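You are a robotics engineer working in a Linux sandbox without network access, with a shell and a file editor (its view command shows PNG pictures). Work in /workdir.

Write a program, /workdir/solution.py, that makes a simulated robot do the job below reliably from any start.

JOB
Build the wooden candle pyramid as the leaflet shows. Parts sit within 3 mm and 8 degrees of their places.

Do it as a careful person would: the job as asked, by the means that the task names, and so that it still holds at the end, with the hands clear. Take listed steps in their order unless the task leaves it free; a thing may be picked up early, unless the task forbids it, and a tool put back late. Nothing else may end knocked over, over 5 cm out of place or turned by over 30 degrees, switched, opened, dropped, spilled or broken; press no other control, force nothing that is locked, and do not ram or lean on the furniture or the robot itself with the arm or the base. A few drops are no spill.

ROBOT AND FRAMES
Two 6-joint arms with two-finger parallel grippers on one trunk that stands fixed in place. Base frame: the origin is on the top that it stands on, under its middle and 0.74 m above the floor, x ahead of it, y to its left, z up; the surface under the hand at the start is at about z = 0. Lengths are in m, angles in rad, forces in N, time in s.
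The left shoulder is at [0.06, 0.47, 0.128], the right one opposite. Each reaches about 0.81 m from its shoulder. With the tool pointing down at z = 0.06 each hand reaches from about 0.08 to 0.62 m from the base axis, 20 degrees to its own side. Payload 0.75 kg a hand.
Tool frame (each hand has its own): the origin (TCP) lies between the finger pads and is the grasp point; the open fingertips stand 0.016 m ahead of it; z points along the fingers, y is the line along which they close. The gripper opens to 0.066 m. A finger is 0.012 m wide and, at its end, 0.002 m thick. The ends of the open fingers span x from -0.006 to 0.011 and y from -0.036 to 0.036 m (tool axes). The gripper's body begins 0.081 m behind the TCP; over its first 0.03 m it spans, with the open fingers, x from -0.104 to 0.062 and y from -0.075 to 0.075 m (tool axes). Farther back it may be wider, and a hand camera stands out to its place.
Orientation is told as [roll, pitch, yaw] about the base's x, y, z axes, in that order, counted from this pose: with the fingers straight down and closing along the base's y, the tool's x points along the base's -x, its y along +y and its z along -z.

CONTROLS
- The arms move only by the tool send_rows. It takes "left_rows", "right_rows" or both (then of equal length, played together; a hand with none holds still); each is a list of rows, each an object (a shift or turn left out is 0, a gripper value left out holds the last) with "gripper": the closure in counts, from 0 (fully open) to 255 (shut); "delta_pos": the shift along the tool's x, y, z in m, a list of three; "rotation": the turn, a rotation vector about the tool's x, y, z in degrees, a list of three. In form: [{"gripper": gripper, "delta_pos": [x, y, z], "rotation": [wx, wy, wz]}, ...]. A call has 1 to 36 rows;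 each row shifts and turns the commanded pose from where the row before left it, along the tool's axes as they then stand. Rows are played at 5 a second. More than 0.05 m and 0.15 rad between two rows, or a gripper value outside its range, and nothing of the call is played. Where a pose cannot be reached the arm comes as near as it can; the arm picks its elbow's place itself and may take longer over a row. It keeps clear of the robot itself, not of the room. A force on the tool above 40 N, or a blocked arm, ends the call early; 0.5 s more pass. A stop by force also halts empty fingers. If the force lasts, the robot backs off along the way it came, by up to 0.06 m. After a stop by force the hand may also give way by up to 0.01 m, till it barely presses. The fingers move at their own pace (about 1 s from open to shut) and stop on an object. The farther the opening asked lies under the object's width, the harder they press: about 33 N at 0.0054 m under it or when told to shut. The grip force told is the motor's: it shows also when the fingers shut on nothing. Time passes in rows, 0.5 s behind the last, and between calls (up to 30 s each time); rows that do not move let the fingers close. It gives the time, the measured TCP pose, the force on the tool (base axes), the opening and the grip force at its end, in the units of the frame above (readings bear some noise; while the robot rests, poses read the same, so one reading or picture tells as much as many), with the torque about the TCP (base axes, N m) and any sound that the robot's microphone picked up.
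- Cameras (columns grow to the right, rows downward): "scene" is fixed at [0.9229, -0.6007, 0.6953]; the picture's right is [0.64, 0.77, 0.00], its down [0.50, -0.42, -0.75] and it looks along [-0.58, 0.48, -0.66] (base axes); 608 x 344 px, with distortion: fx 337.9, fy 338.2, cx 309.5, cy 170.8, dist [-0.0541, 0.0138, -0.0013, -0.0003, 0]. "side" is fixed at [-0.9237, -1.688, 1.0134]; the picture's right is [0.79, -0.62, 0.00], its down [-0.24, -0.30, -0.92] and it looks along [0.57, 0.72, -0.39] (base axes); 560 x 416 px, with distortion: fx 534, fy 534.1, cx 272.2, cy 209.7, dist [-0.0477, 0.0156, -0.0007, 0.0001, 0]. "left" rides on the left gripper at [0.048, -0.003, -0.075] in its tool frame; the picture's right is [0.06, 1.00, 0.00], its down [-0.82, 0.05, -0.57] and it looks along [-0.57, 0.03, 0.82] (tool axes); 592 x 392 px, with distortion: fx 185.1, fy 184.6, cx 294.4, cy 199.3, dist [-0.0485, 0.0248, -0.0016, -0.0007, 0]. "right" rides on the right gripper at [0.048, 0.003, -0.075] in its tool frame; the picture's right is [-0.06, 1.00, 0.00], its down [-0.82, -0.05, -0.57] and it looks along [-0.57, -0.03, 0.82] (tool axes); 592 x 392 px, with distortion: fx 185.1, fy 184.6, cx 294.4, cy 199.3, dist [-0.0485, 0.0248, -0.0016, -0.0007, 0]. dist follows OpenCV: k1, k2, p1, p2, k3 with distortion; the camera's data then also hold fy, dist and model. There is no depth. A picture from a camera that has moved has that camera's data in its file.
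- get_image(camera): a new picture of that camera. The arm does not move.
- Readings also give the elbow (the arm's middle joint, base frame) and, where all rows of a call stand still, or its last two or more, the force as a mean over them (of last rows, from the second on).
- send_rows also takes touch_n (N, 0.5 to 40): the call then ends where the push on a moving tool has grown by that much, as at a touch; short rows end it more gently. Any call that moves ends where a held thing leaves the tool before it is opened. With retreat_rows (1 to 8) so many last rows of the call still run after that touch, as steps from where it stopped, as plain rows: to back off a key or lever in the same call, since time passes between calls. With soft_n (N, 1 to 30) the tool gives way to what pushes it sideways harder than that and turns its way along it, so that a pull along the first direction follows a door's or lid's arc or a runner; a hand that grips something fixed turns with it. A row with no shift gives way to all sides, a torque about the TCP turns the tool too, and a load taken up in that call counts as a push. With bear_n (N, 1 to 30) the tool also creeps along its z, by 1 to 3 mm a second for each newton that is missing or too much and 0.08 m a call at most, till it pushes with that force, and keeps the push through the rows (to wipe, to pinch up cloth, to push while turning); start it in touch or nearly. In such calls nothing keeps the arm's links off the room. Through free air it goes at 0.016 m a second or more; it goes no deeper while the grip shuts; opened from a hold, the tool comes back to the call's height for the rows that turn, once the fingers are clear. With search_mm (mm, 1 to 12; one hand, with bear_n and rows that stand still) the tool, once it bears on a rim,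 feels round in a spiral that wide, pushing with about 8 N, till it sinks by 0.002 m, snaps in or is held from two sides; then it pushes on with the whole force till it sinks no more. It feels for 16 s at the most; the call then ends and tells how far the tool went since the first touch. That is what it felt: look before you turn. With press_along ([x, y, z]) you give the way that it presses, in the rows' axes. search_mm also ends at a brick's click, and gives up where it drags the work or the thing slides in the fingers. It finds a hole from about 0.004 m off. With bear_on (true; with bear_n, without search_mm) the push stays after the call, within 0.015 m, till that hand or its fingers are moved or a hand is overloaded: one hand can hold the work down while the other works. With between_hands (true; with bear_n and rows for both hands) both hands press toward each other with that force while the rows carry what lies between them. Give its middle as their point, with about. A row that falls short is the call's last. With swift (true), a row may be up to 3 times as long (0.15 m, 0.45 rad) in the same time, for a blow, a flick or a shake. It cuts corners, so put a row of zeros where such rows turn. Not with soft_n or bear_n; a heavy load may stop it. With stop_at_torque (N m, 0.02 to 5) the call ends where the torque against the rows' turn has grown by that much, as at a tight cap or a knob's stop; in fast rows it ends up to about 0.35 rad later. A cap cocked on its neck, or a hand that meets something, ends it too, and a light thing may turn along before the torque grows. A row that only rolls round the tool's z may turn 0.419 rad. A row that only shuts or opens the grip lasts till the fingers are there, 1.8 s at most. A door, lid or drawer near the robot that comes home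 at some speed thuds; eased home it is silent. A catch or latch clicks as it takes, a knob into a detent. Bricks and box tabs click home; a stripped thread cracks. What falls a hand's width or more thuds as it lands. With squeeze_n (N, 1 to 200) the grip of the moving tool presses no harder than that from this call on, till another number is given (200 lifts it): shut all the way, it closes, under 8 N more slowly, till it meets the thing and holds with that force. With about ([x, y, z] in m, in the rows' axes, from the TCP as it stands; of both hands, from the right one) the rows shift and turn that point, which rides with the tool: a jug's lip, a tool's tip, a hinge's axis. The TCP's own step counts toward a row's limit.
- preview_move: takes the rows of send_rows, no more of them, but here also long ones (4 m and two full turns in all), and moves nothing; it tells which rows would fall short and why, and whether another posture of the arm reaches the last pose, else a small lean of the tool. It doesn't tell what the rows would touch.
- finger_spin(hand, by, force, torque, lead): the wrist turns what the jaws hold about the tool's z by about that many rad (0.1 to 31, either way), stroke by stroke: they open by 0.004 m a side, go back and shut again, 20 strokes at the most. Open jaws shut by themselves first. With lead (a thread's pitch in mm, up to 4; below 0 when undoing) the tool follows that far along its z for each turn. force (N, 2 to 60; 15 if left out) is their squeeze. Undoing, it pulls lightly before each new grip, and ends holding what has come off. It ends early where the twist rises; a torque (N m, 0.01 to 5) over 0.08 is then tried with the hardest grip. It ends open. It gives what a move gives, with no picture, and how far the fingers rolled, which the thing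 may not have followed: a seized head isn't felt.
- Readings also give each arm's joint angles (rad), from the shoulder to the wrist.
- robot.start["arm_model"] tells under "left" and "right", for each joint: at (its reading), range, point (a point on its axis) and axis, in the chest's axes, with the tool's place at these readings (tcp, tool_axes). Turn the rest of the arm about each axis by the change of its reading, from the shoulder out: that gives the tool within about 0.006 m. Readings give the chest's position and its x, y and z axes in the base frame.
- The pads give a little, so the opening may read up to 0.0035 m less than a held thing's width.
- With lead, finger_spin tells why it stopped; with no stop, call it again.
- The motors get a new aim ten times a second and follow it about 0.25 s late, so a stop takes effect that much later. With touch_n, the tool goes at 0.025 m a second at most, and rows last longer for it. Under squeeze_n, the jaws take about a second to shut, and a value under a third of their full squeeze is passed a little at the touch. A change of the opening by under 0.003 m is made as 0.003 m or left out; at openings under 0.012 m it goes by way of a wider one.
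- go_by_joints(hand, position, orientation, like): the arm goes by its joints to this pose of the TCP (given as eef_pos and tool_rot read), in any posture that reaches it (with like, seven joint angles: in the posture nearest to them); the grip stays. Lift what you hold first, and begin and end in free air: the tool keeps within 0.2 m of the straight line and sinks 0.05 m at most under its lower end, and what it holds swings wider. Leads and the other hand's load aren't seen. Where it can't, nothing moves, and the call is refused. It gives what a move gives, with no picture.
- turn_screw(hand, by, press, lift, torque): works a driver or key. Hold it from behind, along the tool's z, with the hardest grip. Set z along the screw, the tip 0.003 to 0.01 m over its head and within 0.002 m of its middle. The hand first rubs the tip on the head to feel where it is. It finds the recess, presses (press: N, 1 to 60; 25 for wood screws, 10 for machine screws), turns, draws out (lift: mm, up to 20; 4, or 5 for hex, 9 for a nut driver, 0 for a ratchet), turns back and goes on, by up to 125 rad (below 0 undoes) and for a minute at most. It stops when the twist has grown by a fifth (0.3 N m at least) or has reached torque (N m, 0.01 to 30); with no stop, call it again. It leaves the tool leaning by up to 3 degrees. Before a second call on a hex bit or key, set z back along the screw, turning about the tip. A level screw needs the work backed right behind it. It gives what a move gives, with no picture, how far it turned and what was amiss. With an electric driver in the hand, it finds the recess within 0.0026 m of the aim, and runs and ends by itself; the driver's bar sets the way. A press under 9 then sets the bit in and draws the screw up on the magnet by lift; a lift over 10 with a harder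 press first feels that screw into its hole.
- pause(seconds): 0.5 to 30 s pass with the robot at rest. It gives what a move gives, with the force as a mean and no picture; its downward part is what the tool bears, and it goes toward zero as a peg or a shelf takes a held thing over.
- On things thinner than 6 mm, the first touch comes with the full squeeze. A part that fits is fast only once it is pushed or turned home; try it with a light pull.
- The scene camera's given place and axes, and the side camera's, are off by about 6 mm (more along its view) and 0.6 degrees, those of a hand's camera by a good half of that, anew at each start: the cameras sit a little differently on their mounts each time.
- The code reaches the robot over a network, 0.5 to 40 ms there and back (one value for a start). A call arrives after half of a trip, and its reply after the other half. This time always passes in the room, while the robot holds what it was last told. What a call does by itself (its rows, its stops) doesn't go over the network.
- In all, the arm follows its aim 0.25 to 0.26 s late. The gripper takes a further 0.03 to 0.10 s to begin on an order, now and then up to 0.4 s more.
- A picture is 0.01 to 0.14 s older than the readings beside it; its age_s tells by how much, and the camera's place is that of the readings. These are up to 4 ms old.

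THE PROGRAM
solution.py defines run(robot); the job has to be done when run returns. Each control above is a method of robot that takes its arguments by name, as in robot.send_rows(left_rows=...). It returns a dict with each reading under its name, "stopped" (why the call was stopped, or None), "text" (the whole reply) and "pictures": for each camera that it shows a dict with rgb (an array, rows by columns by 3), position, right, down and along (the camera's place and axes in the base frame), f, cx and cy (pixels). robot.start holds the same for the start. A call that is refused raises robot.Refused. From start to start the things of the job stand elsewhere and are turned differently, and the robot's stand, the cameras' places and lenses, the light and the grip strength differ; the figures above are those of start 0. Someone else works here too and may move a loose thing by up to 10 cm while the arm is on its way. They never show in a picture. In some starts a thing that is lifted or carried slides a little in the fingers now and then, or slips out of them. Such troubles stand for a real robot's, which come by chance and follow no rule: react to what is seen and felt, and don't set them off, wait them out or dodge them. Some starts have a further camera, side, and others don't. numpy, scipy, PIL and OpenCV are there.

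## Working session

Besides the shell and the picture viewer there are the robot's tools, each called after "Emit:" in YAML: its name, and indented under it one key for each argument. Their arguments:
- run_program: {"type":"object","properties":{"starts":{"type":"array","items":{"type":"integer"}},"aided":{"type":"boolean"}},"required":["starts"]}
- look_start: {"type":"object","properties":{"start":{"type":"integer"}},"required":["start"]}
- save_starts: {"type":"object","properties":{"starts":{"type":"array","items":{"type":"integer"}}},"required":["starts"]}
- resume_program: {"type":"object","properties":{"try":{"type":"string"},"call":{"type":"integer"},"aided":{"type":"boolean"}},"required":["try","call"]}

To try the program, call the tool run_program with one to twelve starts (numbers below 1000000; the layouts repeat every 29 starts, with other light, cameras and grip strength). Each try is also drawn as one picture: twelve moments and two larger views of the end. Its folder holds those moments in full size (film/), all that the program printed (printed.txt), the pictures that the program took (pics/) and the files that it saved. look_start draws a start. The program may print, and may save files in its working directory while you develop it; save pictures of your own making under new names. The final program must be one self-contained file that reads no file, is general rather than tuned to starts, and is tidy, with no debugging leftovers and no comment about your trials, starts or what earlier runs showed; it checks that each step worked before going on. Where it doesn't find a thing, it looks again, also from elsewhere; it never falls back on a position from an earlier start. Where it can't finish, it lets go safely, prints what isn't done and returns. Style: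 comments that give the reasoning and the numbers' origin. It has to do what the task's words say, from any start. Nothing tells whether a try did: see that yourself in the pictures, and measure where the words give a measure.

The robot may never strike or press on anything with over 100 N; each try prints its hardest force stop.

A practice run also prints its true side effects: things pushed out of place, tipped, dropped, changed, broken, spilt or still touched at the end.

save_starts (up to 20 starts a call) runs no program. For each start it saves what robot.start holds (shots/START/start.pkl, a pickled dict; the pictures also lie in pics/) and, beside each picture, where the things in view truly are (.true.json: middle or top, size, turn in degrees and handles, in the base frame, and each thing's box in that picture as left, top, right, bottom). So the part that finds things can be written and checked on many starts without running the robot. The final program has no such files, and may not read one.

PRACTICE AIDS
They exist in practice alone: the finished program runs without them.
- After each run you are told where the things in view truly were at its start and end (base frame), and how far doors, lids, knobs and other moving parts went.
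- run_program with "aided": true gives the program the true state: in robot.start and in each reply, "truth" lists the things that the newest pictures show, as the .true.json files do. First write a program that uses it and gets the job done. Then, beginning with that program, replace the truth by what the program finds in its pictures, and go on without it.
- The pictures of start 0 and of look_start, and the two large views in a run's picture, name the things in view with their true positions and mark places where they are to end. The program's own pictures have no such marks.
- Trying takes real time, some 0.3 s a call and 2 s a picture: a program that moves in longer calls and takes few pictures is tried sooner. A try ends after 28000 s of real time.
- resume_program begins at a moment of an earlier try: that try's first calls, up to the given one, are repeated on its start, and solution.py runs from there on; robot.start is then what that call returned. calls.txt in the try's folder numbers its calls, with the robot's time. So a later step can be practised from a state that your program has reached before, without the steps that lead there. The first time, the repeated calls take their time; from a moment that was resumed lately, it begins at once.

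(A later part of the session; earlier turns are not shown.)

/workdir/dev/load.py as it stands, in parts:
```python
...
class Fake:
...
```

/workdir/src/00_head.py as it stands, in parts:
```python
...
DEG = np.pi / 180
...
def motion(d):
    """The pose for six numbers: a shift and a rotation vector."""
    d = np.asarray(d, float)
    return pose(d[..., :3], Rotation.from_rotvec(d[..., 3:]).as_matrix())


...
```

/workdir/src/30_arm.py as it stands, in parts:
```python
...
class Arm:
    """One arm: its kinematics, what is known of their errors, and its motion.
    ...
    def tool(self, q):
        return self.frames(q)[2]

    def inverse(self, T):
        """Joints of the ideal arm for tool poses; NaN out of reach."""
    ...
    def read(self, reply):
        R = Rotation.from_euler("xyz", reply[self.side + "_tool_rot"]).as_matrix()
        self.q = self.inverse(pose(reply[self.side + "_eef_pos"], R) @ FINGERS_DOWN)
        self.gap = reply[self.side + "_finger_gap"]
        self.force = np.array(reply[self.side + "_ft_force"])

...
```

View /workdir/v/a.png

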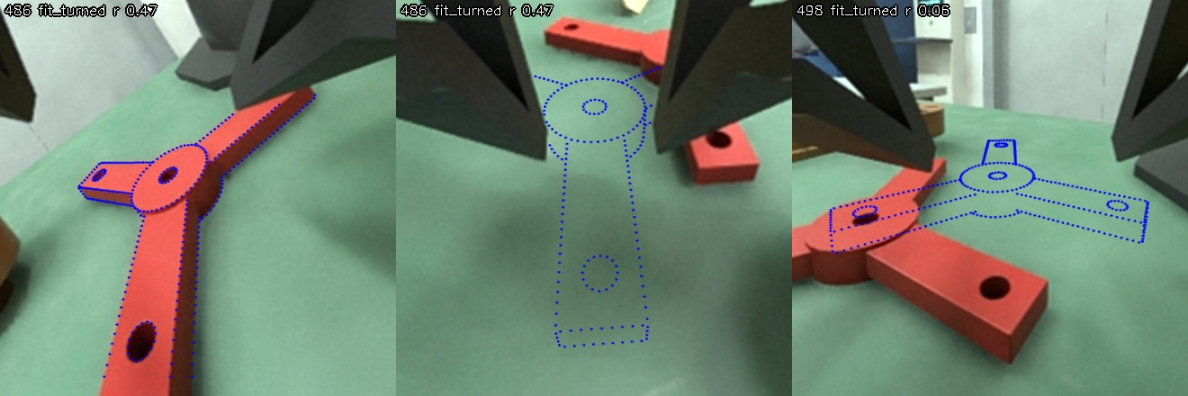

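```bash
cd /workdir; cat > /tmp/t7.py <<'E'
exec(open('/workdir/dev/logs.py').read())
for run,n in (('030_start68',534),('030_start73',912)):
    L=pickle.load(open(f'/workdir/runs/{run}/log.pkl','rb')); E={e['n']:e for e in L['log']}; e=E[n]
    print([l for l in e['rep']['text'].split('\n') if 'short' in l][0][:400])
    arm=Arm(Fake(L['start']),'left'); prev=max(k for k in E if k<n and E[k]['name']!='get_image'); arm.read(E[prev]['rep']); T=arm.tool(arm.q); print('from',arm.q,len(e['kw']['left_rows']))
    Q=[]
    for r in e['kw']['left_rows']:
        T=T@motion(np.r_[r['delta_pos'],np.array(r['rotation'])*DEG]); Q.append(np.r_[arm.inverse(T),T[:3,3]])
    print(np.array(Q)[[0,5,10,15,18,20,22,23,24,25,-1] if n==534 else slice(None,None,3)]); print(e['rep']['left_joint angles'])
E
python3 /tmp/t7.py; python3 -c "
import pickle;s=pickle.load(open('/workdir/shots/0/start.pkl','rb'));print([j['range'] for j in s['arm_model']['left']['joints']] if 'joints' in s['arm_model']['left'] else s['arm_model']['left'])" | cut -c1-600
```

```text
left hand out of reach, approached as far as the arm can: row 24 (row 24: the arm can't take that pose from this posture; short by 0.007 m and 0.017 rad)
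from [-1.18  0.74  0.87  1.06  1.   -1.77] 36
[[-1.17  0.68  0.89  1.02  0.99 -1.75  0.44 -0.07  0.24]
 [-1.12  0.37  0.97  0.7   0.98 -1.63  0.41 -0.02  0.35]
 [-1.07  0.07  1.06  0.38  0.97 -1.51  0.36  0.04  0.46]
 [-1.02 -0.23  1.14  0.06  0.96 -1.4   0.29  0.12  0.56]
 [-0.99 -0.41  1.19 -0.12  0.95 -1.33  0.23  0.17  0.61]
 [-0.97 -0.53  1.23 -0.25  0.95 -1.28  0.19  0.21  0.64]
 [-0.95 -0.65  1.26 -0.38  0.94 -1.23  0.14  0.25  0.66]
 [-0.95 -0.72  1.28 -0.44  0.94 -1.21  0.12  0.27  0.67]
 [ 2.2  -0.72  1.29  2.73  1.95 -1.66  0.1   0.29  0.67]
 [ 2.21 -0.71  1.29  2.71  1.95 -1.67  0.1   0.29  0.68]
 [-0.86 -0.3   1.36 -1.01  0.91 -1.    0.21  0.1   0.57]]
[0.845, -0.724, 0.0, 1.29, 0.543, 0.951, 1.159]
left hand out of reach, approached as far as the arm can: row 18 (row 18: the arm would meet the robot's body; short by 0.003 m and 0.087 rad)
from [-1.34  0.76  0.91 -0.02  1.14 -2.65] 23
[[-1.35  0.78  0.9   0.01  1.16 -2.61  0.19 -0.13  0.07]
 [-1.41  0.83  0.87  0.16  1.21 -2.42  0.19 -0.12  0.06]
 [-1.46  0.87  0.83  0.31  1.26 -2.22  0.19 -0.12  0.05]
 [-1.51  0.92  0.8   0.46  1.31 -2.03  0.18 -0.12  0.04]
 [-1.56  0.96  0.77  0.61  1.37 -1.83  0.18 -0.12  0.04]
 [-1.61  1.01  0.74  0.76  1.42 -1.64  0.17 -0.12  0.04]
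 [-1.66  1.05  0.71  0.88  1.46 -1.47  0.16 -0.12  0.04]
 [-1.67  1.05  0.71  0.9   1.47 -1.45  0.16 -0.12  0.05]]
[1.634, 1.021, 0.0, 0.714, -0.81, 1.44, 1.567]
{'at': [0.91124, 0.33772, 0.0, 1.07896, 0.00017, 1.73765, 0.91036], 'range': [[-3.05433, 3.05433], [-1.81514, 1.22173], [0.0, 0.0], [0.03491, 3.10669], [-3.05433, 3.05433], [-1.8326, 2.19911], [-3.05433, 3.05433]], 'point': [[0.06, 0.47, -0.048], [0.06, 0.47, 0.0], [0.06, 0.47, 0.0], [0.1553, 0.3471, 0.2634], [0.2764, 0.1909, 0.2941], [0.337, 0.1128, 0.3094], [0.3362, 0.1138, 0.2047]], 'axis': [[0.0, 0.0, -1.0], [0.7903, 0.6128, 0.0], [0.0, 0.0, 0.0], [0.7903, 0.6128, 0.0], [-0.6055, 0.7809, -0.1535], [0.7903, 0.6128, -0.0002], [0.0079, -0.0099, 0.9999]], 'slides': [False, False, False, False,
```

```bash
cd /workdir; ./show 030_start74 "" 130 872 945 | grep -v -E " (find|down|wiggled|at grasp|sight) "; echo; ./show 030_start77 "" 130 750 800 | grep -v -E " (find|down|wiggled|at grasp|sight) "
```

```text
877  SEATED vane [0.5 0.3 0.4 11.6 37.1 1.3]
877  CHECKPOINT 17
877  pick vane right 114 [76.0 -3.0 6.4] 2.6
881  track vane 1 0.789 132 [0.9 0.1 0.3 -1.9 8.4 2.5] 0.145
881  audit pil 0.61/59 can 0.76/33 rai 0.67/122 hol 0.78/21 tur 0.78/97 yok 0.56/53 hub 0.41/48 bel 0.72/17 van 0.79/131 sno 0.65/
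885  track vane 2 0.738 207 [-0.1 0.3 -0.3 1.2 -0.6 -1.0] -0.055
891  shut 1.3 2.6
894  grip vane 0.482 24.9 [-0.6 0.0 -0.4 5.1 9.7 -2.1]
895  meet [0.389 -0.091 0.278] 30
896  grip vane 0.622 26 [0.2 -0.0 -0.1 5.0 -0.9 2.9]
898  track vane 1 0.617 131 [-0.4 -0.4 0.3 8.1 2.8 -7.0] -0.403
898  audit can 0.71/25 yok 0.62/28 van 0.62/130 van 0.63/109
902  track vane 2 0.578 212 [-0.5 -1.5 0.8 4.9 2.8 5.8] 0.332
906  shut 6.7 7.7
911  grip vane 0.695 62.8 [-0.4 -0.0 -0.1 8.1 -1.2 3.0]
911  down! vane
918  pick vane left 30 [9.0 0.0 11.7] 7.7
921  track vane 1 0.202 79.3 [-1.7 11.6 1.4 -117.4 11.6 -17.4] -1.04
921  TROUBLE the vane is not where it was
935  confirm vane 0.244 320
935  confirm vane 0.181 17.3
935  found vane 0 [0.287 0.269 0.006] [0.2 -1.0 0.1]
935  pick vane left 117 [66.1 -6.8 4.4] 2.6
937  track vane 1 0.794 119 [0.1 0.8 0.7 -10.0 -11.0 2.1] 0.121
937  audit van 0.80/119
941  track vane 2 0.726 253 [-0.6 0.1 -0.8 -4.0 10.5 6.5] 0.369
945  shut 1.3 2.6

751  track vane 1 0.719 119 [0.5 -1.1 0.6 -14.2 -10.8 -1.7] -0.0932
751  audit van 0.72/119
755  track vane 2 0.741 264 [-0.8 1.1 -1.6 -5.3 -3.5 0.2] 0.00946
760  shut 1.3 2.6
763  grip vane 0.719 63.3 [0.1 -0.2 -0.0 15.3 -8.2 1.1]
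764  meet [0.114 -0.160 0.255] 20
765  grip vane 0.706 51 [-0.1 0.0 -0.1 -1.4 2.7 -0.3]
767  track vane 1 0.701 85.7 [-0.7 -0.1 -0.8 14.5 5.6 1.5] 0.0896
767  audit van 0.70/85
771  track vane 2 0.659 151 [1.0 1.0 -1.8 -13.7 -14.5 -0.7] -0.0337
776  shut 6.7 7.7
781  grip vane 0.745 71.9 [0.5 -0.2 -2.7 9.2 4.8 -11.2]
781  down! vane
789  pick vane left 10 [9.0 0.0 10.9] 7.7
794  track vane 1 0.211 73.2 [-6.9 15.7 1.0 -48.6 -2.4 -141.5] -8.1
794  TROUBLE the vane is not where it was
```

```bash
cd /workdir; wc -l src/*.py; cat src/00_head.py src/10_shape.py src/12_parts.py
```

```text
    88 src/00_head.py
   171 src/10_shape.py
    98 src/12_parts.py
   273 src/20_vision.py
   188 src/30_arm.py
   180 src/40_space.py
    78 src/45_calibrate.py
   265 src/46_find.py
   171 src/48_survey.py
   233 src/50_grasp.py
   181 src/55_take.py
   147 src/60_put.py
   195 src/70_job.py
  2268 total
"""Builds the wooden candle pyramid with two soft arms and their hand cameras."""
import functools
import itertools
import os

for _pool in ("OPENBLAS_NUM_THREADS", "OMP_NUM_THREADS"):
    os.environ.setdefault(_pool, "1")  # the matrices here are small; threads only cost time

import cv2
import numpy as np
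from scipy.spatial import ConvexHull, cKDTree
from scipy.spatial.transform import Rotation

cv2.setNumThreads(1)
MM = 1e-3
DEG = np.pi / 180
UP = np.array([0.0, 0.0, 1.0])


class Trouble(Exception):
    """A step did not work out; the message says which."""


class Lost(Trouble):
    """A thing has been moved or has slipped from the fingers."""

    def __init__(self, body):
        super().__init__(f"the {body.kind} is not where it was")
        self.body = body


# ---------------------------------------------------------------------------- poses (4 x 4)

def pose(p=(0, 0, 0), R=np.eye(3)):
    p, R = np.asarray(p, float), np.asarray(R, float)
    T = np.zeros(np.broadcast_shapes(p.shape[:-1], R.shape[:-2]) + (4, 4))
    T[..., :3, :3], T[..., :3, 3], T[..., 3, 3] = R, p, 1
    return T


def shift(x=0.0, y=0.0, z=0.0):
    return pose(np.stack(np.broadcast_arrays(x, y, z), -1))


def turn(axis, angle):
    """Turn about the x, y or z axis (0, 1, 2); the angle may be an array."""
    T = pose(np.zeros(np.shape(angle) + (3,)))
    i, j = (axis + 1) % 3, (axis + 2) % 3
    T[..., i, i] = T[..., j, j] = np.cos(angle)
    T[..., j, i] = np.sin(angle)
    T[..., i, j] = -T[..., j, i]
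    return T


def inv(T):
    R = np.swapaxes(T[..., :3, :3], -1, -2)
    return pose(-(R @ T[..., :3, 3:])[..., 0], R)


def apply(T, P):
    return P @ np.swapaxes(T[..., :3, :3], -1, -2) + (T[:3, 3] if T.ndim == 2 else T[..., None, :3, 3])


def unit(v):
    return v / np.maximum(np.linalg.norm(v, axis=-1, keepdims=True), 1e-12)


def motion(d):
    """The pose for six numbers: a shift and a rotation vector."""
    d = np.asarray(d, float)
    return pose(d[..., :3], Rotation.from_rotvec(d[..., 3:]).as_matrix())


def change(A, B):
    """The six numbers that lead from pose A to pose B, in A's axes."""
    D = inv(A) @ B
    return np.concatenate([D[..., :3, 3], Rotation.from_matrix(D[..., :3, :3]).as_rotvec()], -1)


def heading(T):
    return np.arctan2(T[1, 0], T[0, 0])


def lean(T):
    """Angle between a pose's z axis and the vertical."""
    return np.arccos(np.clip(T[..., 2, 2], -1, 1))


# ---------------------------------------------------------------------------- solids

class Shape:
    """A solid given in mm: lathes (centre, profile of (radius, height) from bottom to top), convex hulls
    (their corners) and marks (outlines of holes in level faces). It knows its edges, what it hides from an
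    eye, and how far points are from it."""

    STEP = 2.5   # mm between edge points
    CELL = 0.5   # mm, grid of the lathes' distance tables
    PAD = 30.0   # mm by which these tables reach beyond the lathe

    def __init__(self, lathes=(), hulls=(), marks=()):
        self.rows, self.cones, self.flanks = [], [], []
        self.tables, self.planes, self.pieces = [], [], []  # pieces: points all over each convex piece
        for centre, profile in lathes:
            self.add_lathe(centre, np.array(profile, float))
        first = len(self.rows)
        for corners in hulls:
            self.add_hull(np.array(corners, float))
        for k, line in enumerate(self.rows[first:], first):  # an edge is none where another piece covers one of its faces
            at, step = line[:, :3], 0.4 * (line[:, 6:9] - line[:, 9:12])
            self.rows[k] = line[(self.distance((at + step) * MM) > 0) & (self.distance((at - step) * MM) > 0)]
        for outline in marks:
            for a, b in zip(np.array(outline, float), np.roll(outline, 1, 0)):
                self.add_line(a, b, UP, UP, mark=True)
        rows = np.vstack(self.rows)
        self.points, self.tangents, self.normal1, self.normal2 = rows[:, :3] * MM, rows[:, 3:6], rows[:, 6:9], rows[:, 9:12]
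        self.crease = ((self.normal1 * self.normal2).sum(1) < 0.72) | (rows[:, 12] > 0)  # over 44 degrees shows
        self.cones = np.reshape(self.cones, (-1, 6)) * MM
        self.flanks = np.reshape(self.flanks, (-1, 7)) * [MM, MM, MM, MM, 1, 1, 1]
        self.middle = (self.points.min(0) + self.points.max(0)) / 2
        self.radius = np.linalg.norm(self.points - self.middle, axis=1).max() + 2 * MM
        self.surface = np.vstack([self.points, *self.pieces])
        self.corners = np.array(np.meshgrid(*zip(self.surface.min(0), self.surface.max(0)))).reshape(3, -1).T
        self.skin = thinned(self.surface, 5 * MM)

    def add_line(self, a, b, normal1, normal2, mark=False):
        n = max(1, round(np.linalg.norm(b - a) / self.STEP))
        along = (np.arange(n)[:, None] + 0.5) / n
        self.rows.append(np.c_[a + along * (b - a), np.tile(np.r_[unit(b - a), normal1, normal2, mark], (n, 1))])

    def add_lathe(self, centre, profile):
        sides = np.diff(profile, axis=0)
        normals = np.vstack([[0, 1], unit(sides[:, ::-1] * [1, -1]), [0, 1]])
        for i, (r, z) in enumerate(profile):
            if r > 0.3:
                n = int(np.clip(2 * np.pi * r / self.STEP, 16, 110))
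                angle = (np.arange(n) + 0.5 * (i % 2)) * 2 * np.pi / n
                c, s, one = np.cos(angle), np.sin(angle), np.ones(n)
                faces = [np.c_[m[0] * c, m[0] * s, m[1] * one] for m in normals[i:i + 2]]
                self.rows.append(np.c_[centre[0] + r * c, centre[1] + r * s, z * one, -s, c, 0 * c, faces[0], faces[1], 0 * c])
        for start, side, normal in zip(profile, sides, normals[1:]):
            self.cones.append([*centre, *start, *(start + side)])
            n = max(1, round(np.linalg.norm(side) / self.STEP)) if normal[0] > 0.05 else 0
            rings = np.linspace(start, start + side, 2 + int(np.linalg.norm(side) / 3))
            self.pieces.append(np.vstack([level(centre + circle(r, 3 + int(2 * r)), z) for r, z in rings]) * MM)
            self.flanks += [[*centre, *(start + (k + 0.5) / n * side), *normal, way] for k in range(n) for way in (-1, 1)]
        low = profile[:, 1].min() - self.PAD
        cells = np.round((np.vstack([[0, profile[0, 1]], profile, [0, profile[-1, 1]]]) - [0, low]) / self.CELL).astype(np.int32)
        free = np.ones(cells.max(0)[::-1] + int(self.PAD / self.CELL), np.uint8)
        cv2.fillPoly(free, [cells], 0)
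        self.tables.append((np.r_[centre, low] * MM, cv2.distanceTransform(free, cv2.DIST_L2, 5) * self.CELL * MM))

    def add_hull(self, corners):
        hull = ConvexHull(corners)
        n = 1 + min(30, int(np.ptp(corners, axis=0).max() / 3))
        shares = np.array([(i, j, n - i - j) for i in range(n + 1) for j in range(n + 1 - i)]) / n
        self.pieces.append(thinned(np.vstack([corners, *(shares @ corners[hull.simplices])]) * MM, 2 * MM))
        planes = np.array([p for i, p in enumerate(hull.equations) if not np.isclose(hull.equations[:i], p, atol=2e-3).all(1).any()])
        self.planes.append(planes * [1, 1, 1, MM])
        on = np.abs(corners @ planes[:, :3].T + planes[:, 3]) < 0.02
        for i in range(len(corners)):
            for j in range(i):
                shared = planes[on[i] & on[j], :3]
                if len(shared) > 1:
                    self.add_line(corners[i], corners[j], shared[0], shared[1])

    def edges(self, eye):
        """Edge points that face the eye: places, directions, outward normals, and which are outlines."""
        sight = eye - self.points
        front1, front2 = (sight * self.normal1).sum(1) > 0, (sight * self.normal2).sum(1) > 0
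        outline = front1 != front2
        shown = outline | (self.crease & front1)
        x, y, r, z, nr, nz, way = self.flanks.T  # a lathe's flank shows where the sight line grazes it
        graze = (nr * r - nz * (eye[2] - z)) / (nr * np.hypot(eye[0] - x, eye[1] - y) + 1e-12)
        angle = np.arctan2(eye[1] - y, eye[0] - x) + way * np.arccos(np.clip(graze, -1, 1))
        c, s, keep = np.cos(angle), np.sin(angle), np.abs(graze) < 1
        return (np.vstack([self.points[shown], np.c_[x + r * c, y + r * s, z][keep]]),
                np.vstack([self.tangents[shown], np.c_[-nz * c, -nz * s, nr][keep]]),
                np.vstack([unit(self.normal1 + self.normal2)[shown], np.c_[nr * c, nr * s, nz][keep]]),
                np.r_[outline[shown], np.ones(keep.sum(), bool)])

    def hides(self, eye, points):
        """Which points lie behind the solid (by over 0.8 mm, so that its own edges still show)."""
        hidden = np.zeros(len(points), bool)
        far = np.linalg.norm(points - eye, axis=1)
        rays, middle = (points - eye) / far[:, None], self.middle - eye
        along = rays @ middle
        near = (middle @ middle - along ** 2 < self.radius ** 2) & (along - self.radius < far)
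        if not near.any():
            return hidden
        rays, far = rays[near], far[near, None] - 0.8 * MM
        hit = np.zeros(len(rays), bool)
        dx, dy, dz = rays.T[:, :, None]
        with np.errstate(all="ignore"):
            level = self.cones[:, 3] == self.cones[:, 5]
            x, y, r0, z0, r1, z1 = self.cones[level].T
            t = (z0 - eye[2]) / dz
            r = np.hypot(eye[0] - x + t * dx, eye[1] - y + t * dy)
            hit |= ((t > 0) & (t < far) & ((r - r0) * (r - r1) < 0)).any(1)
            x, y, r0, z0, r1, z1 = self.cones[~level].T
            ox, oy, slope = eye[0] - x, eye[1] - y, (r1 - r0) / (z1 - z0)
            r = r0 + slope * (eye[2] - z0)
            a, b = dx * dx + dy * dy - (slope * dz) ** 2, ox * dx + oy * dy - r * slope * dz
            root = np.sqrt(b * b - a * (ox * ox + oy * oy - r * r))
            for t in ((-b - root) / a, (-b + root) / a):
                z = eye[2] + t * dz
                hit |= ((t > 0) & (t < far) & ((z - z0) * (z - z1) < 0)).any(1)
            for planes in self.planes:
                rate = rays @ planes[:, :3].T
                t = -(planes[:, :3] @ eye + planes[:, 3] + 0.02 * MM) / rate
                enter, leave = np.where(rate < 0, t, 0).max(1), np.where(rate >= 0, t, 9).min(1)
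                hit |= (enter < leave) & (enter < far[:, 0])
        hidden[near] = hit
        return hidden

    def distance(self, points):
        """Distance from the solid: zero or less inside, and never more than the true one."""
        best = np.full(len(points), np.inf)
        for origin, table in self.tables:
            p = (points - origin) / (self.CELL * MM)
            cell = np.stack([p[:, 2], np.hypot(p[:, 0], p[:, 1])])
            inside = np.clip(np.round(cell), 0, np.array(table.shape)[:, None] - 1).astype(int)
            beyond = np.hypot(*(cell - inside)) * self.CELL * MM
            best = np.minimum(best, np.hypot(table[inside[0], inside[1]], beyond))
        for planes in self.planes:
            best = np.minimum(best, (points @ planes[:, :3].T + planes[:, 3]).max(1))
        return best


def thinned(points, spacing):
    """The first point in each cell of a grid."""
    return points[np.unique(np.floor(points / spacing), axis=0, return_index=True)[1]]


def circle(radius, count, first=0.0):
    angles = first + np.arange(count) * 2 * np.pi / count
    return np.c_[radius * np.cos(angles), radius * np.sin(angles)]


def prism(outline, z0, z1):
    return np.array([(x, y, z) for z in (z0, z1) for x, y in outline], float)


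def rectangle(x0, x1, y0, y1):
    return [(x0, y0), (x1, y0), (x1, y1), (x0, y1)]


def level(outline, z):
    return np.array([(x, y, z) for x, y in outline], float)


def tube(outer, inner, bottom, top):
    return [(outer, bottom), (outer, top), (inner, top), (inner, bottom + 0.1), (0, bottom + 0.1)]


def solid(*profile):
    """A lathe about the origin, closed at both ends."""
    return (0, 0), [(0, profile[0][1]), *profile, (0, profile[-1][1])]


# Sizes in mm, measured by fitting these solids to close pictures. Each part stands on z = 0.
SOCKETS, CUPS, RINGS = circle(68, 3), circle(83, 3, np.pi / 3), circle(30, 3)
BLADE = [(23.9, -7), (73.8, -19.9), (84.7, -12), (84.7, 12), (73.8, 19.9), (23.9, 7)]
PITCH = shift(z=8.1) @ turn(0, 28.5 * DEG)  # the blade's plane in its vane
RAY = np.array([(x, y, z) for y in (-3.3, 3.3) for x, z in ((0, 0), (4.4, 6.07), (0, 16.8), (-4.4, 6.07))])
SHAPES = {
    "base": Shape([solid((101, 0), (103, 5), (103, 12.3), (100, 18.1)), ((0, 0), [(2.5, 18.1), (2.5, 25.6), (0, 25.6)])]
                  + [(c, tube(12.9, 8.05, 18.1, 31)) for c in SOCKETS]
                  + [(c, [(16, 18.1), (16, 19)] + tube(10.15, 7.05, 19, 30)) for c in CUPS]),
    "turntable": Shape([solid((46, 10), (46, 16.2)), solid((4.05, 16.2), (4.05, 150)), solid((12, 0), (12, 10))]
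                       + [(c, tube(12.4, 9.1, 16.2, 22)) for c in RINGS]),
    "tree": Shape([solid((8.2, 0), (8.2, 9), (11.7, 9.6), (11.9, 18.1), (9.6, 22.9), (10.05, 30.2), (8.2, 32.8), (0.6, 52))]),
    "snowman": Shape([solid((8.5, 0), (8.5, 8.2), (7.2, 10), (11.6, 16.1), (11.6, 24.4), (7.1, 30.6), (8.5, 34.2),
                            (8.8, 43.6), (8.9, 44.1), (5.3, 44.1), (5.3, 52))]),
    "bell": Shape([solid((8, 0), (8, 8), (11.7, 9.9), (12.1, 12.5), (9.5, 19.3), (9.4, 33.6), (7.1, 39.3), (2.9, 41.7),
                         (4, 45.6), (2, 48))]),
    "pillar": Shape([solid((7.85, 0), (7.85, 21), (6.2, 24), (7.9, 29), (6.5, 34), (7.9, 46), (7.9, 86), (6.3, 92), (7.9, 98),
                           (7.9, 108), (3.9, 108), (3.9, 122))]),
    "candle": Shape([solid((6.7, 0), (6.7, 63.2), (3.5, 68), (1.5, 70))]),
    "yoke": Shape([solid((21, 0), (21, 14))],
                  [apply(turn(2, k * 120 * DEG), prism(rectangle(10, 81.1, -10.9, 10.9), 2.2, 11.8)) for k in range(3)],
                  [level(circle(4.9, 16), 14)] + [level(c + circle(4.75, 16), 11.8) for c in SOCKETS]),
    "hub": Shape([solid((9, 0), (9, 16), (31, 16), (31, 38)), ((0, 0), tube(8, 4.1, 38, 48))], (),
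                 [apply(turn(2, k * 60 * DEG), level(rectangle(15.9, 26.15, -2.6, 2.6), 38)) for k in range(6)]),
    # A vane's origin lies on its peg's axis, in the underside of its bar; x leads out along the blade.
    "vane": Shape(hulls=[np.vstack([prism(rectangle(-5, 5, -2.4, 2.4), -16, 0), level(rectangle(-3.7, 3.7, -1.3, 1.3), -18)]),
                         prism(rectangle(-5, 33.7, -3.85, 3.85), 0, 14), apply(PITCH, prism(BLADE, -1.3, 1.3))]),
    "star": Shape([solid((3.7, 0), (3.7, 23))], [apply(shift(z=30.4) @ turn(1, k * 72 * DEG), RAY) for k in range(5)]),
    "holder": Shape([solid((22, 0), (22, 4.3)), ((0, 0), tube(9.7, 4.3, 4.3, 13.2))]),
    "rail": Shape((), [prism(rectangle(-12, 36, -141, 141), 8, 26), prism(rectangle(-14, 36, -141, 141), 0, 8)],
                  [level(rectangle(-5.5, 5.5, y - 3.3, y + 3.3), 26) for y in range(-125, 126, 50)]),
    "leaflet": Shape(hulls=[[(x, y, z) for y in (-210, 210) for x, z in ((0, 0), (3, 0), (144, 265.5), (147, 265.5))],
                            prism(rectangle(3, 200, -210, 210), 0, 3)]),
    "rack": Shape([((x, y), tube(12.75, 8.7, 8, 17.8)) for x in (-30, 30) for y in (-60, 0, 60)],
                  [prism(rectangle(-51.7, 51.7, -84.7, 84.7), 0, 8)]),
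}
COLOURS = dict(base="brown", hub="brown", turntable="pale", vane="birch", pillar="pale", rack="wood", rail="wood", holder="wood",
               yoke="red", candle="red", bell="yellow", star="yellow", tree="green", snowman="grey", leaflet="white", tips="black")
FIGURES = ["bell", "tree", "snowman"]  # counter-clockwise from above, as the leaflet has them
# Directions in a part that can point up when it has fallen (faces of its convex hull under its centre of mass).
FALLEN = dict(vane=[(0, 0.22, -0.97), (0, 0.71, -0.71), (-0.19, -0.68, 0.71)], tree=[(0.97, 0, -0.25)], snowman=[(1, 0, -0.1)],
              bell=[(1, 0, -0.12)], pillar=[(1, 0, 0)], candle=[(1, 0, 0)], star=[(0, 1, 0)], yoke=[(0, 0, -1)],
              hub=[(0.6, 0, 0.8), (1, 0, 0), (0.4, 0, -0.9)], turntable=[(0.28, 0, 0.96), (0.95, 0, -0.3)])

# The hand, in the fingers' frame. A finger's y counts from the plane of its pad: TIP is the outline that
# its own camera sees, FINGER holds all of it.
TIP = np.array([(8.2, 0, 17.5), (-1.25, 0, 17.5), (18.4, 6, -31.6), (-26.2, 6.8, -56), (18.4, 21, -31.6), (-26.2, 29, -56)])
FINGER = np.array([(8.6, -0.4, 18), (-1.7, -0.4, 18), (8.6, 2.6, 18), (-1.7, 2.6, 18), (19, 5.5, -31), (-27, 6, -56),
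                   (19, 22, -31), (-27, 30, -56), (23, 5, -83), (-21, 5, -83), (23, 43, -83), (-21, 43, -83), (22, 42, -46), (-21, 42, -46)])
SHAPES["tips"] = Shape(hulls=[(TIP + [0, 33, 0]) * [1, s, 1] for s in (-1, 1)])
FINGERS = [(s, Shape(hulls=[FINGER * [1, s, 1]])) for s in (-1, 1)]
PALM = Shape([solid((42, -235), (42, -111))],
             [prism(rectangle(-35, 35, -75, 75), -111, -81), prism(rectangle(-104, 0, -24, 24), -135, -81),
              prism(rectangle(0, 62, -20, 20), -110, -78)])
LINK = Shape([solid((40, -30), (40, 330))])  # an upper arm or a forearm, along z
FOOT = Shape([solid((105, 0), (105, 15), (80, 20), (80, 160))], [prism(rectangle(-215, 0, -60, 60), 0, 60)])
MAST = Shape([solid((50, 0), (50, 60), (30, 80), (30, 600))])
FIXTURES = [(FOOT, shift(0.06, 0.47)), (FOOT, shift(0.06, -0.47)), (MAST, shift(-0.04) @ turn(1, -0.15))]
# The robot refuses to take a hand this near to its feet and its mast; preview_move shows the outlines.
KEEP_OUT = {FOOT: Shape([solid((105, 0), (105, 15), (85, 20), (85, 290))], [prism(rectangle(-215, 94, -94, 94), 0, 125)]),
            MAST: Shape([solid((86, 0), (86, 80), (68, 110), (68, 600))])}
BARRIERS = [(KEEP_OUT[shape], T) for shape, T in FIXTURES]


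class Body:
    """A thing with its own pose: on the table, on a parent that it moves with, or in the fingers of a holder."""

    def __init__(self, kind, own, parent=None):
        self.kind, self.shape = kind, SHAPES[kind]
        self.own, self.parent, self.holder = own, parent, None
        self.seated = False
        self.excused = False  # it was missed at a glance and yet found in place: glances don't show it well

    @property
    def place(self):
        return self.holder.hand() @ self.own if self.holder else self.parent.place @ self.own if self.parent else self.own

    @property
    def chain(self):
        """The body and all that carry it."""
        return [self] + (self.parent.chain if self.parent else [])

    @property
    def spins(self):
        """Whether it can turn freely on its parent."""
        return self.kind in ("turntable", "hub", "star") and self.parent is not None

    def attach(self, parent=None, holder=None):
        """Change what carries the body; it stays where it is."""
        place = self.place
        if self.holder:
            self.holder.held = None
        if holder:
            holder.held = self
        self.own, self.parent, self.holder = np.eye(4), parent, holder
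        self.own = inv(self.place) @ place
```

```bash
cd /workdir; cat src/70_job.py
```

```text
# ---------------------------------------------------------------------------- the job

STEPS = [["turntable"], FIGURES, ["pillar"], ["candle"], ["yoke"], ["hub"], ["vane"], ["star"]]  # the leaflet's order


def bearing(T, point):
    """The direction of a point about the z axis of the pose T."""
    return np.arctan2(*apply(inv(T), point)[..., 1::-1].T)


class Job(Fitter):
    def seats(self, kind):
        """The free seats for parts of a kind. Heights and depths (mm) are those of the parts' solids."""
        base, (turntable,), (hub,) = self.base, self.all("turntable"), self.all("hub")

        def free(T):
            return all(np.linalg.norm(T[:3, 3] - body.own[:3, 3]) > 8 * MM for body in self.all(kind) if body.seated)

        if kind == "turntable":  # with a ring toward the figures' arm, so that it gets at all three
            toward = bearing(base.place, self.nearest(self.all("bell")[0]).shoulder)
            return [Seat(base, shift(z=18.1 * MM) @ turn(2, toward + np.add.outer([0, 120, 240], [-8, 0, 8]) * DEG), 7.5)]
        if kind in FIGURES:
            return [Seat(turntable, shift(*RINGS[FIGURES.index(kind)] * MM, 16.2 * MM) @ BEARINGS, 5.8)]
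        if kind == "pillar":
            return [Seat(base, T @ BEARINGS, 12.8) for T in filter(free, shift(*SOCKETS.T * MM, 18.2 * MM))]
        if kind == "candle":
            return [Seat(base, T @ BEARINGS, 11) for T in filter(free, shift(*CUPS.T * MM, 19 * MM))]
        if kind == "yoke":  # first over the spindle, then over the pillars' pegs
            return [Seat(base, shift(z=124.1 * MM) @ turn(2, np.arange(3) * 120 * DEG), 44, 14)]
        if kind == "hub":
            return [Seat(turntable, shift(z=134 * MM) @ BEARINGS, 16)]
        if kind == "vane":
            return [Seat(hub, list(filter(free, BEARINGS[::4] @ shift(21 * MM, 0, 38 * MM))), 18)]
        return [Seat(hub, shift(z=38.1 * MM) @ BEARINGS[::4], 10)]

    def nearest(self, body):
        return min(self.arms, key=lambda arm: np.linalg.norm(arm.shoulder - body.place[:3, 3]))

    def loose(self):
        """The parts of the leaflet's first step that isn't done."""
        steps = ([body for body in self.bodies if body.kind in kinds and not body.seated] for kinds in STEPS)
        return next(filter(None, steps), [])

    def take_next(self, loose):
        """Pick one of the loose parts. Returns it with the seats that it is meant for."""
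        # Far seats first, since the hand reaches over the near ones; parts that lie on others first, too.
        pairs = [(body, seat) for body in loose for seat in self.seats(body.kind)]
        pairs.sort(key=lambda pair: (-round(np.linalg.norm(self.nearest(pair[0]).shoulder - (pair[1].parent.place @ pair[1].poses[0])[:3, 3]), 3)
                                     * (pair[0].kind != "vane"), -round(apply(pair[0].place, pair[0].shape.middle)[2], 2)))
        for body, seat in pairs:
            way = self.choose(body, seat)
            if way:
                self.turn_wheel(seat.parent, way[3])
                self.pick(body, *way[:3])
                return body, [seat]
        for body in loose:  # no grasp is known to lead to a seat, so the part may have to be laid down anew
            way = self.any_grasp(body)
            if way:
                self.pick(body, *way)
                return body, self.seats(body.kind)
        raise Lost(loose[0])

    def step(self):
        """Bring one more part into its place, or else get nearer to that."""
        loose = self.loose()
        for arm in self.arms:
            if arm.held and (arm.held not in loose or len(arm.failures) > 2):
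                self.put_down(arm)
        held = [(body, self.seats(body.kind)) for body in loose if body.holder]
        body, seats = held[0] if held else self.take_next(loose)
        if any(self.insert(body, seat) for seat in seats):
            return
        for seat in seats:
            if self.hand_over(body, seat):
                self.insert(body, seat)
                return
        self.put_down(body.holder, seats[0])

    def seek(self, body):
        """Find a thing again that was moved or has fallen; what it stands in may have gone with it."""
        root = body.chain[-1]
        centre = apply(body.place, body.shape.middle) * [1, 1, 0.5 * bool(body.parent)]
        top = max(b.shape.radius * 2 if b is root else apply(b.place, b.shape.corners)[:, 2].max() for b in self.bodies if root in b.chain)
        top = min(top, 0.16 if root is not self.base else 0.25)
        for arm in self.arms:
            self.clear(arm, body)
        arms = sorted((arm for arm in self.arms if not arm.held), key=lambda arm: np.linalg.norm(arm.shoulder - centre))
        self.unseen = [drum(centre, 200, top)]
        try:
            views = self.around(arms[0], centre, 6, (0.22 + top / 2, 0.32 + top / 2))
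            gone = next((link for link in body.chain[::-1] if not self.confirm(views, link)), None)
            body.excused = gone is None
            if gone and not self.dropped_in(gone, views):
                self.relocate(gone, views, arms, centre)
        finally:
            self.unseen = []

    def clear(self, arm, lost):
        """Take an arm to its rest, whatever the lost body's last pose."""
        self.bodies.remove(lost)
        try:
            self.rest(arm)
        finally:
            self.bodies.append(lost)

    def dropped_in(self, body, views):
        """Whether a part that fell has landed in a seat of its own."""
        if body.seated or body not in self.loose():
            return False
        before = body.own, body.parent
        for seat in self.seats(body.kind):
            for T in seat.poses if body.kind in KEYED else seat.poses[:1]:
                body.own, body.parent, body.seated = T, seat.parent, True
                if self.confirm(views, body):
                    return True
        (body.own, body.parent), body.seated = before, False
        return False

    def relocate(self, body, views, arms, centre):
        """Search round the body's last place first, with more and more pictures, then all over the table."""
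        body.attach()
        body.seated = False
        known = [b for b in self.bodies if body not in b.chain]
        region = centre[[0, 0, 1, 1]] + [-0.24, 0.24, -0.24, 0.24]
        for attempt in range(4):
            if attempt == 1:
                self.rest(arms[-1].other)
                views += self.around(arms[-1], centre, 6)
            elif attempt:
                views, region = views + self.sweeps(RANDOM.uniform(-12, 12)), TABLE
            for view in views:
                view.bodies = known
            for found in Finder(views, region, known).find(body.kind, fallen=True):
                note("found", body, attempt, found.place[:3, 3], found.place[2, :3])
                period = PERIOD.get(body.kind, 360) * DEG
                turns = np.round((heading(body.own) - heading(found.own)) / period) * (len(known) < len(self.bodies) - 1)
                body.own = found.own @ turn(2, turns * period)
                return
        raise Trouble(f"the {body.kind} is not to be found")

    def inspect(self):
        """Look the pyramid over from both sides."""
        for arm in self.arms:
            self.rest(arm.other)
            views = self.around(arm, self.base.place[:3, 3] + [0, 0, 0.12], 3, (0.24, 0.34), (15, 60))
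            self.audit(views, 0.5, [body for body in self.bodies if body.seated])

    def build(self):
        """Work through the leaflet. Each part gets up to ten goes, whatever comes between."""
        lost, goes, most = None, 0, 0
        while goes < 10:
            done = sum(body.seated for body in self.bodies)
            if done > most:
                most, goes = done, 0
                for arm in self.arms:
                    arm.failures.clear()
                checkpoint(self, done)
            goes += 1
            try:
                if lost:
                    self.seek(lost)
                    lost = None
                if not self.loose():
                    return self.inspect()
                self.step()
            except Trouble as trouble:
                note("TROUBLE", trouble)
                if isinstance(trouble, Lost) and not trouble.body.holder:
                    lost = trouble.body
        raise Trouble("ten goes brought no progress")

    def finish(self):
        """Let go of everything and take the hands clear."""
        for task in (self.put_down, self.rest):
            for arm in self.arms:
                if arm.held or task == self.rest:
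                    try:
                        task(arm)
                    except Trouble as trouble:
                        print(f"Could not clear the {arm.side} hand: {trouble}.")


def run(robot):
    job = Job(robot)
    try:
        job.survey()
        job.build()
        print("The pyramid is built.")
    except Trouble as trouble:
        missing = [body.kind for body in job.bodies if any(body.kind in kinds for kinds in STEPS) and not body.seated]
        print(f"Stopped: {trouble}. Not in place: {', '.join(missing) or 'all parts' * (not job.base)}.")
    finally:
        job.finish()
```

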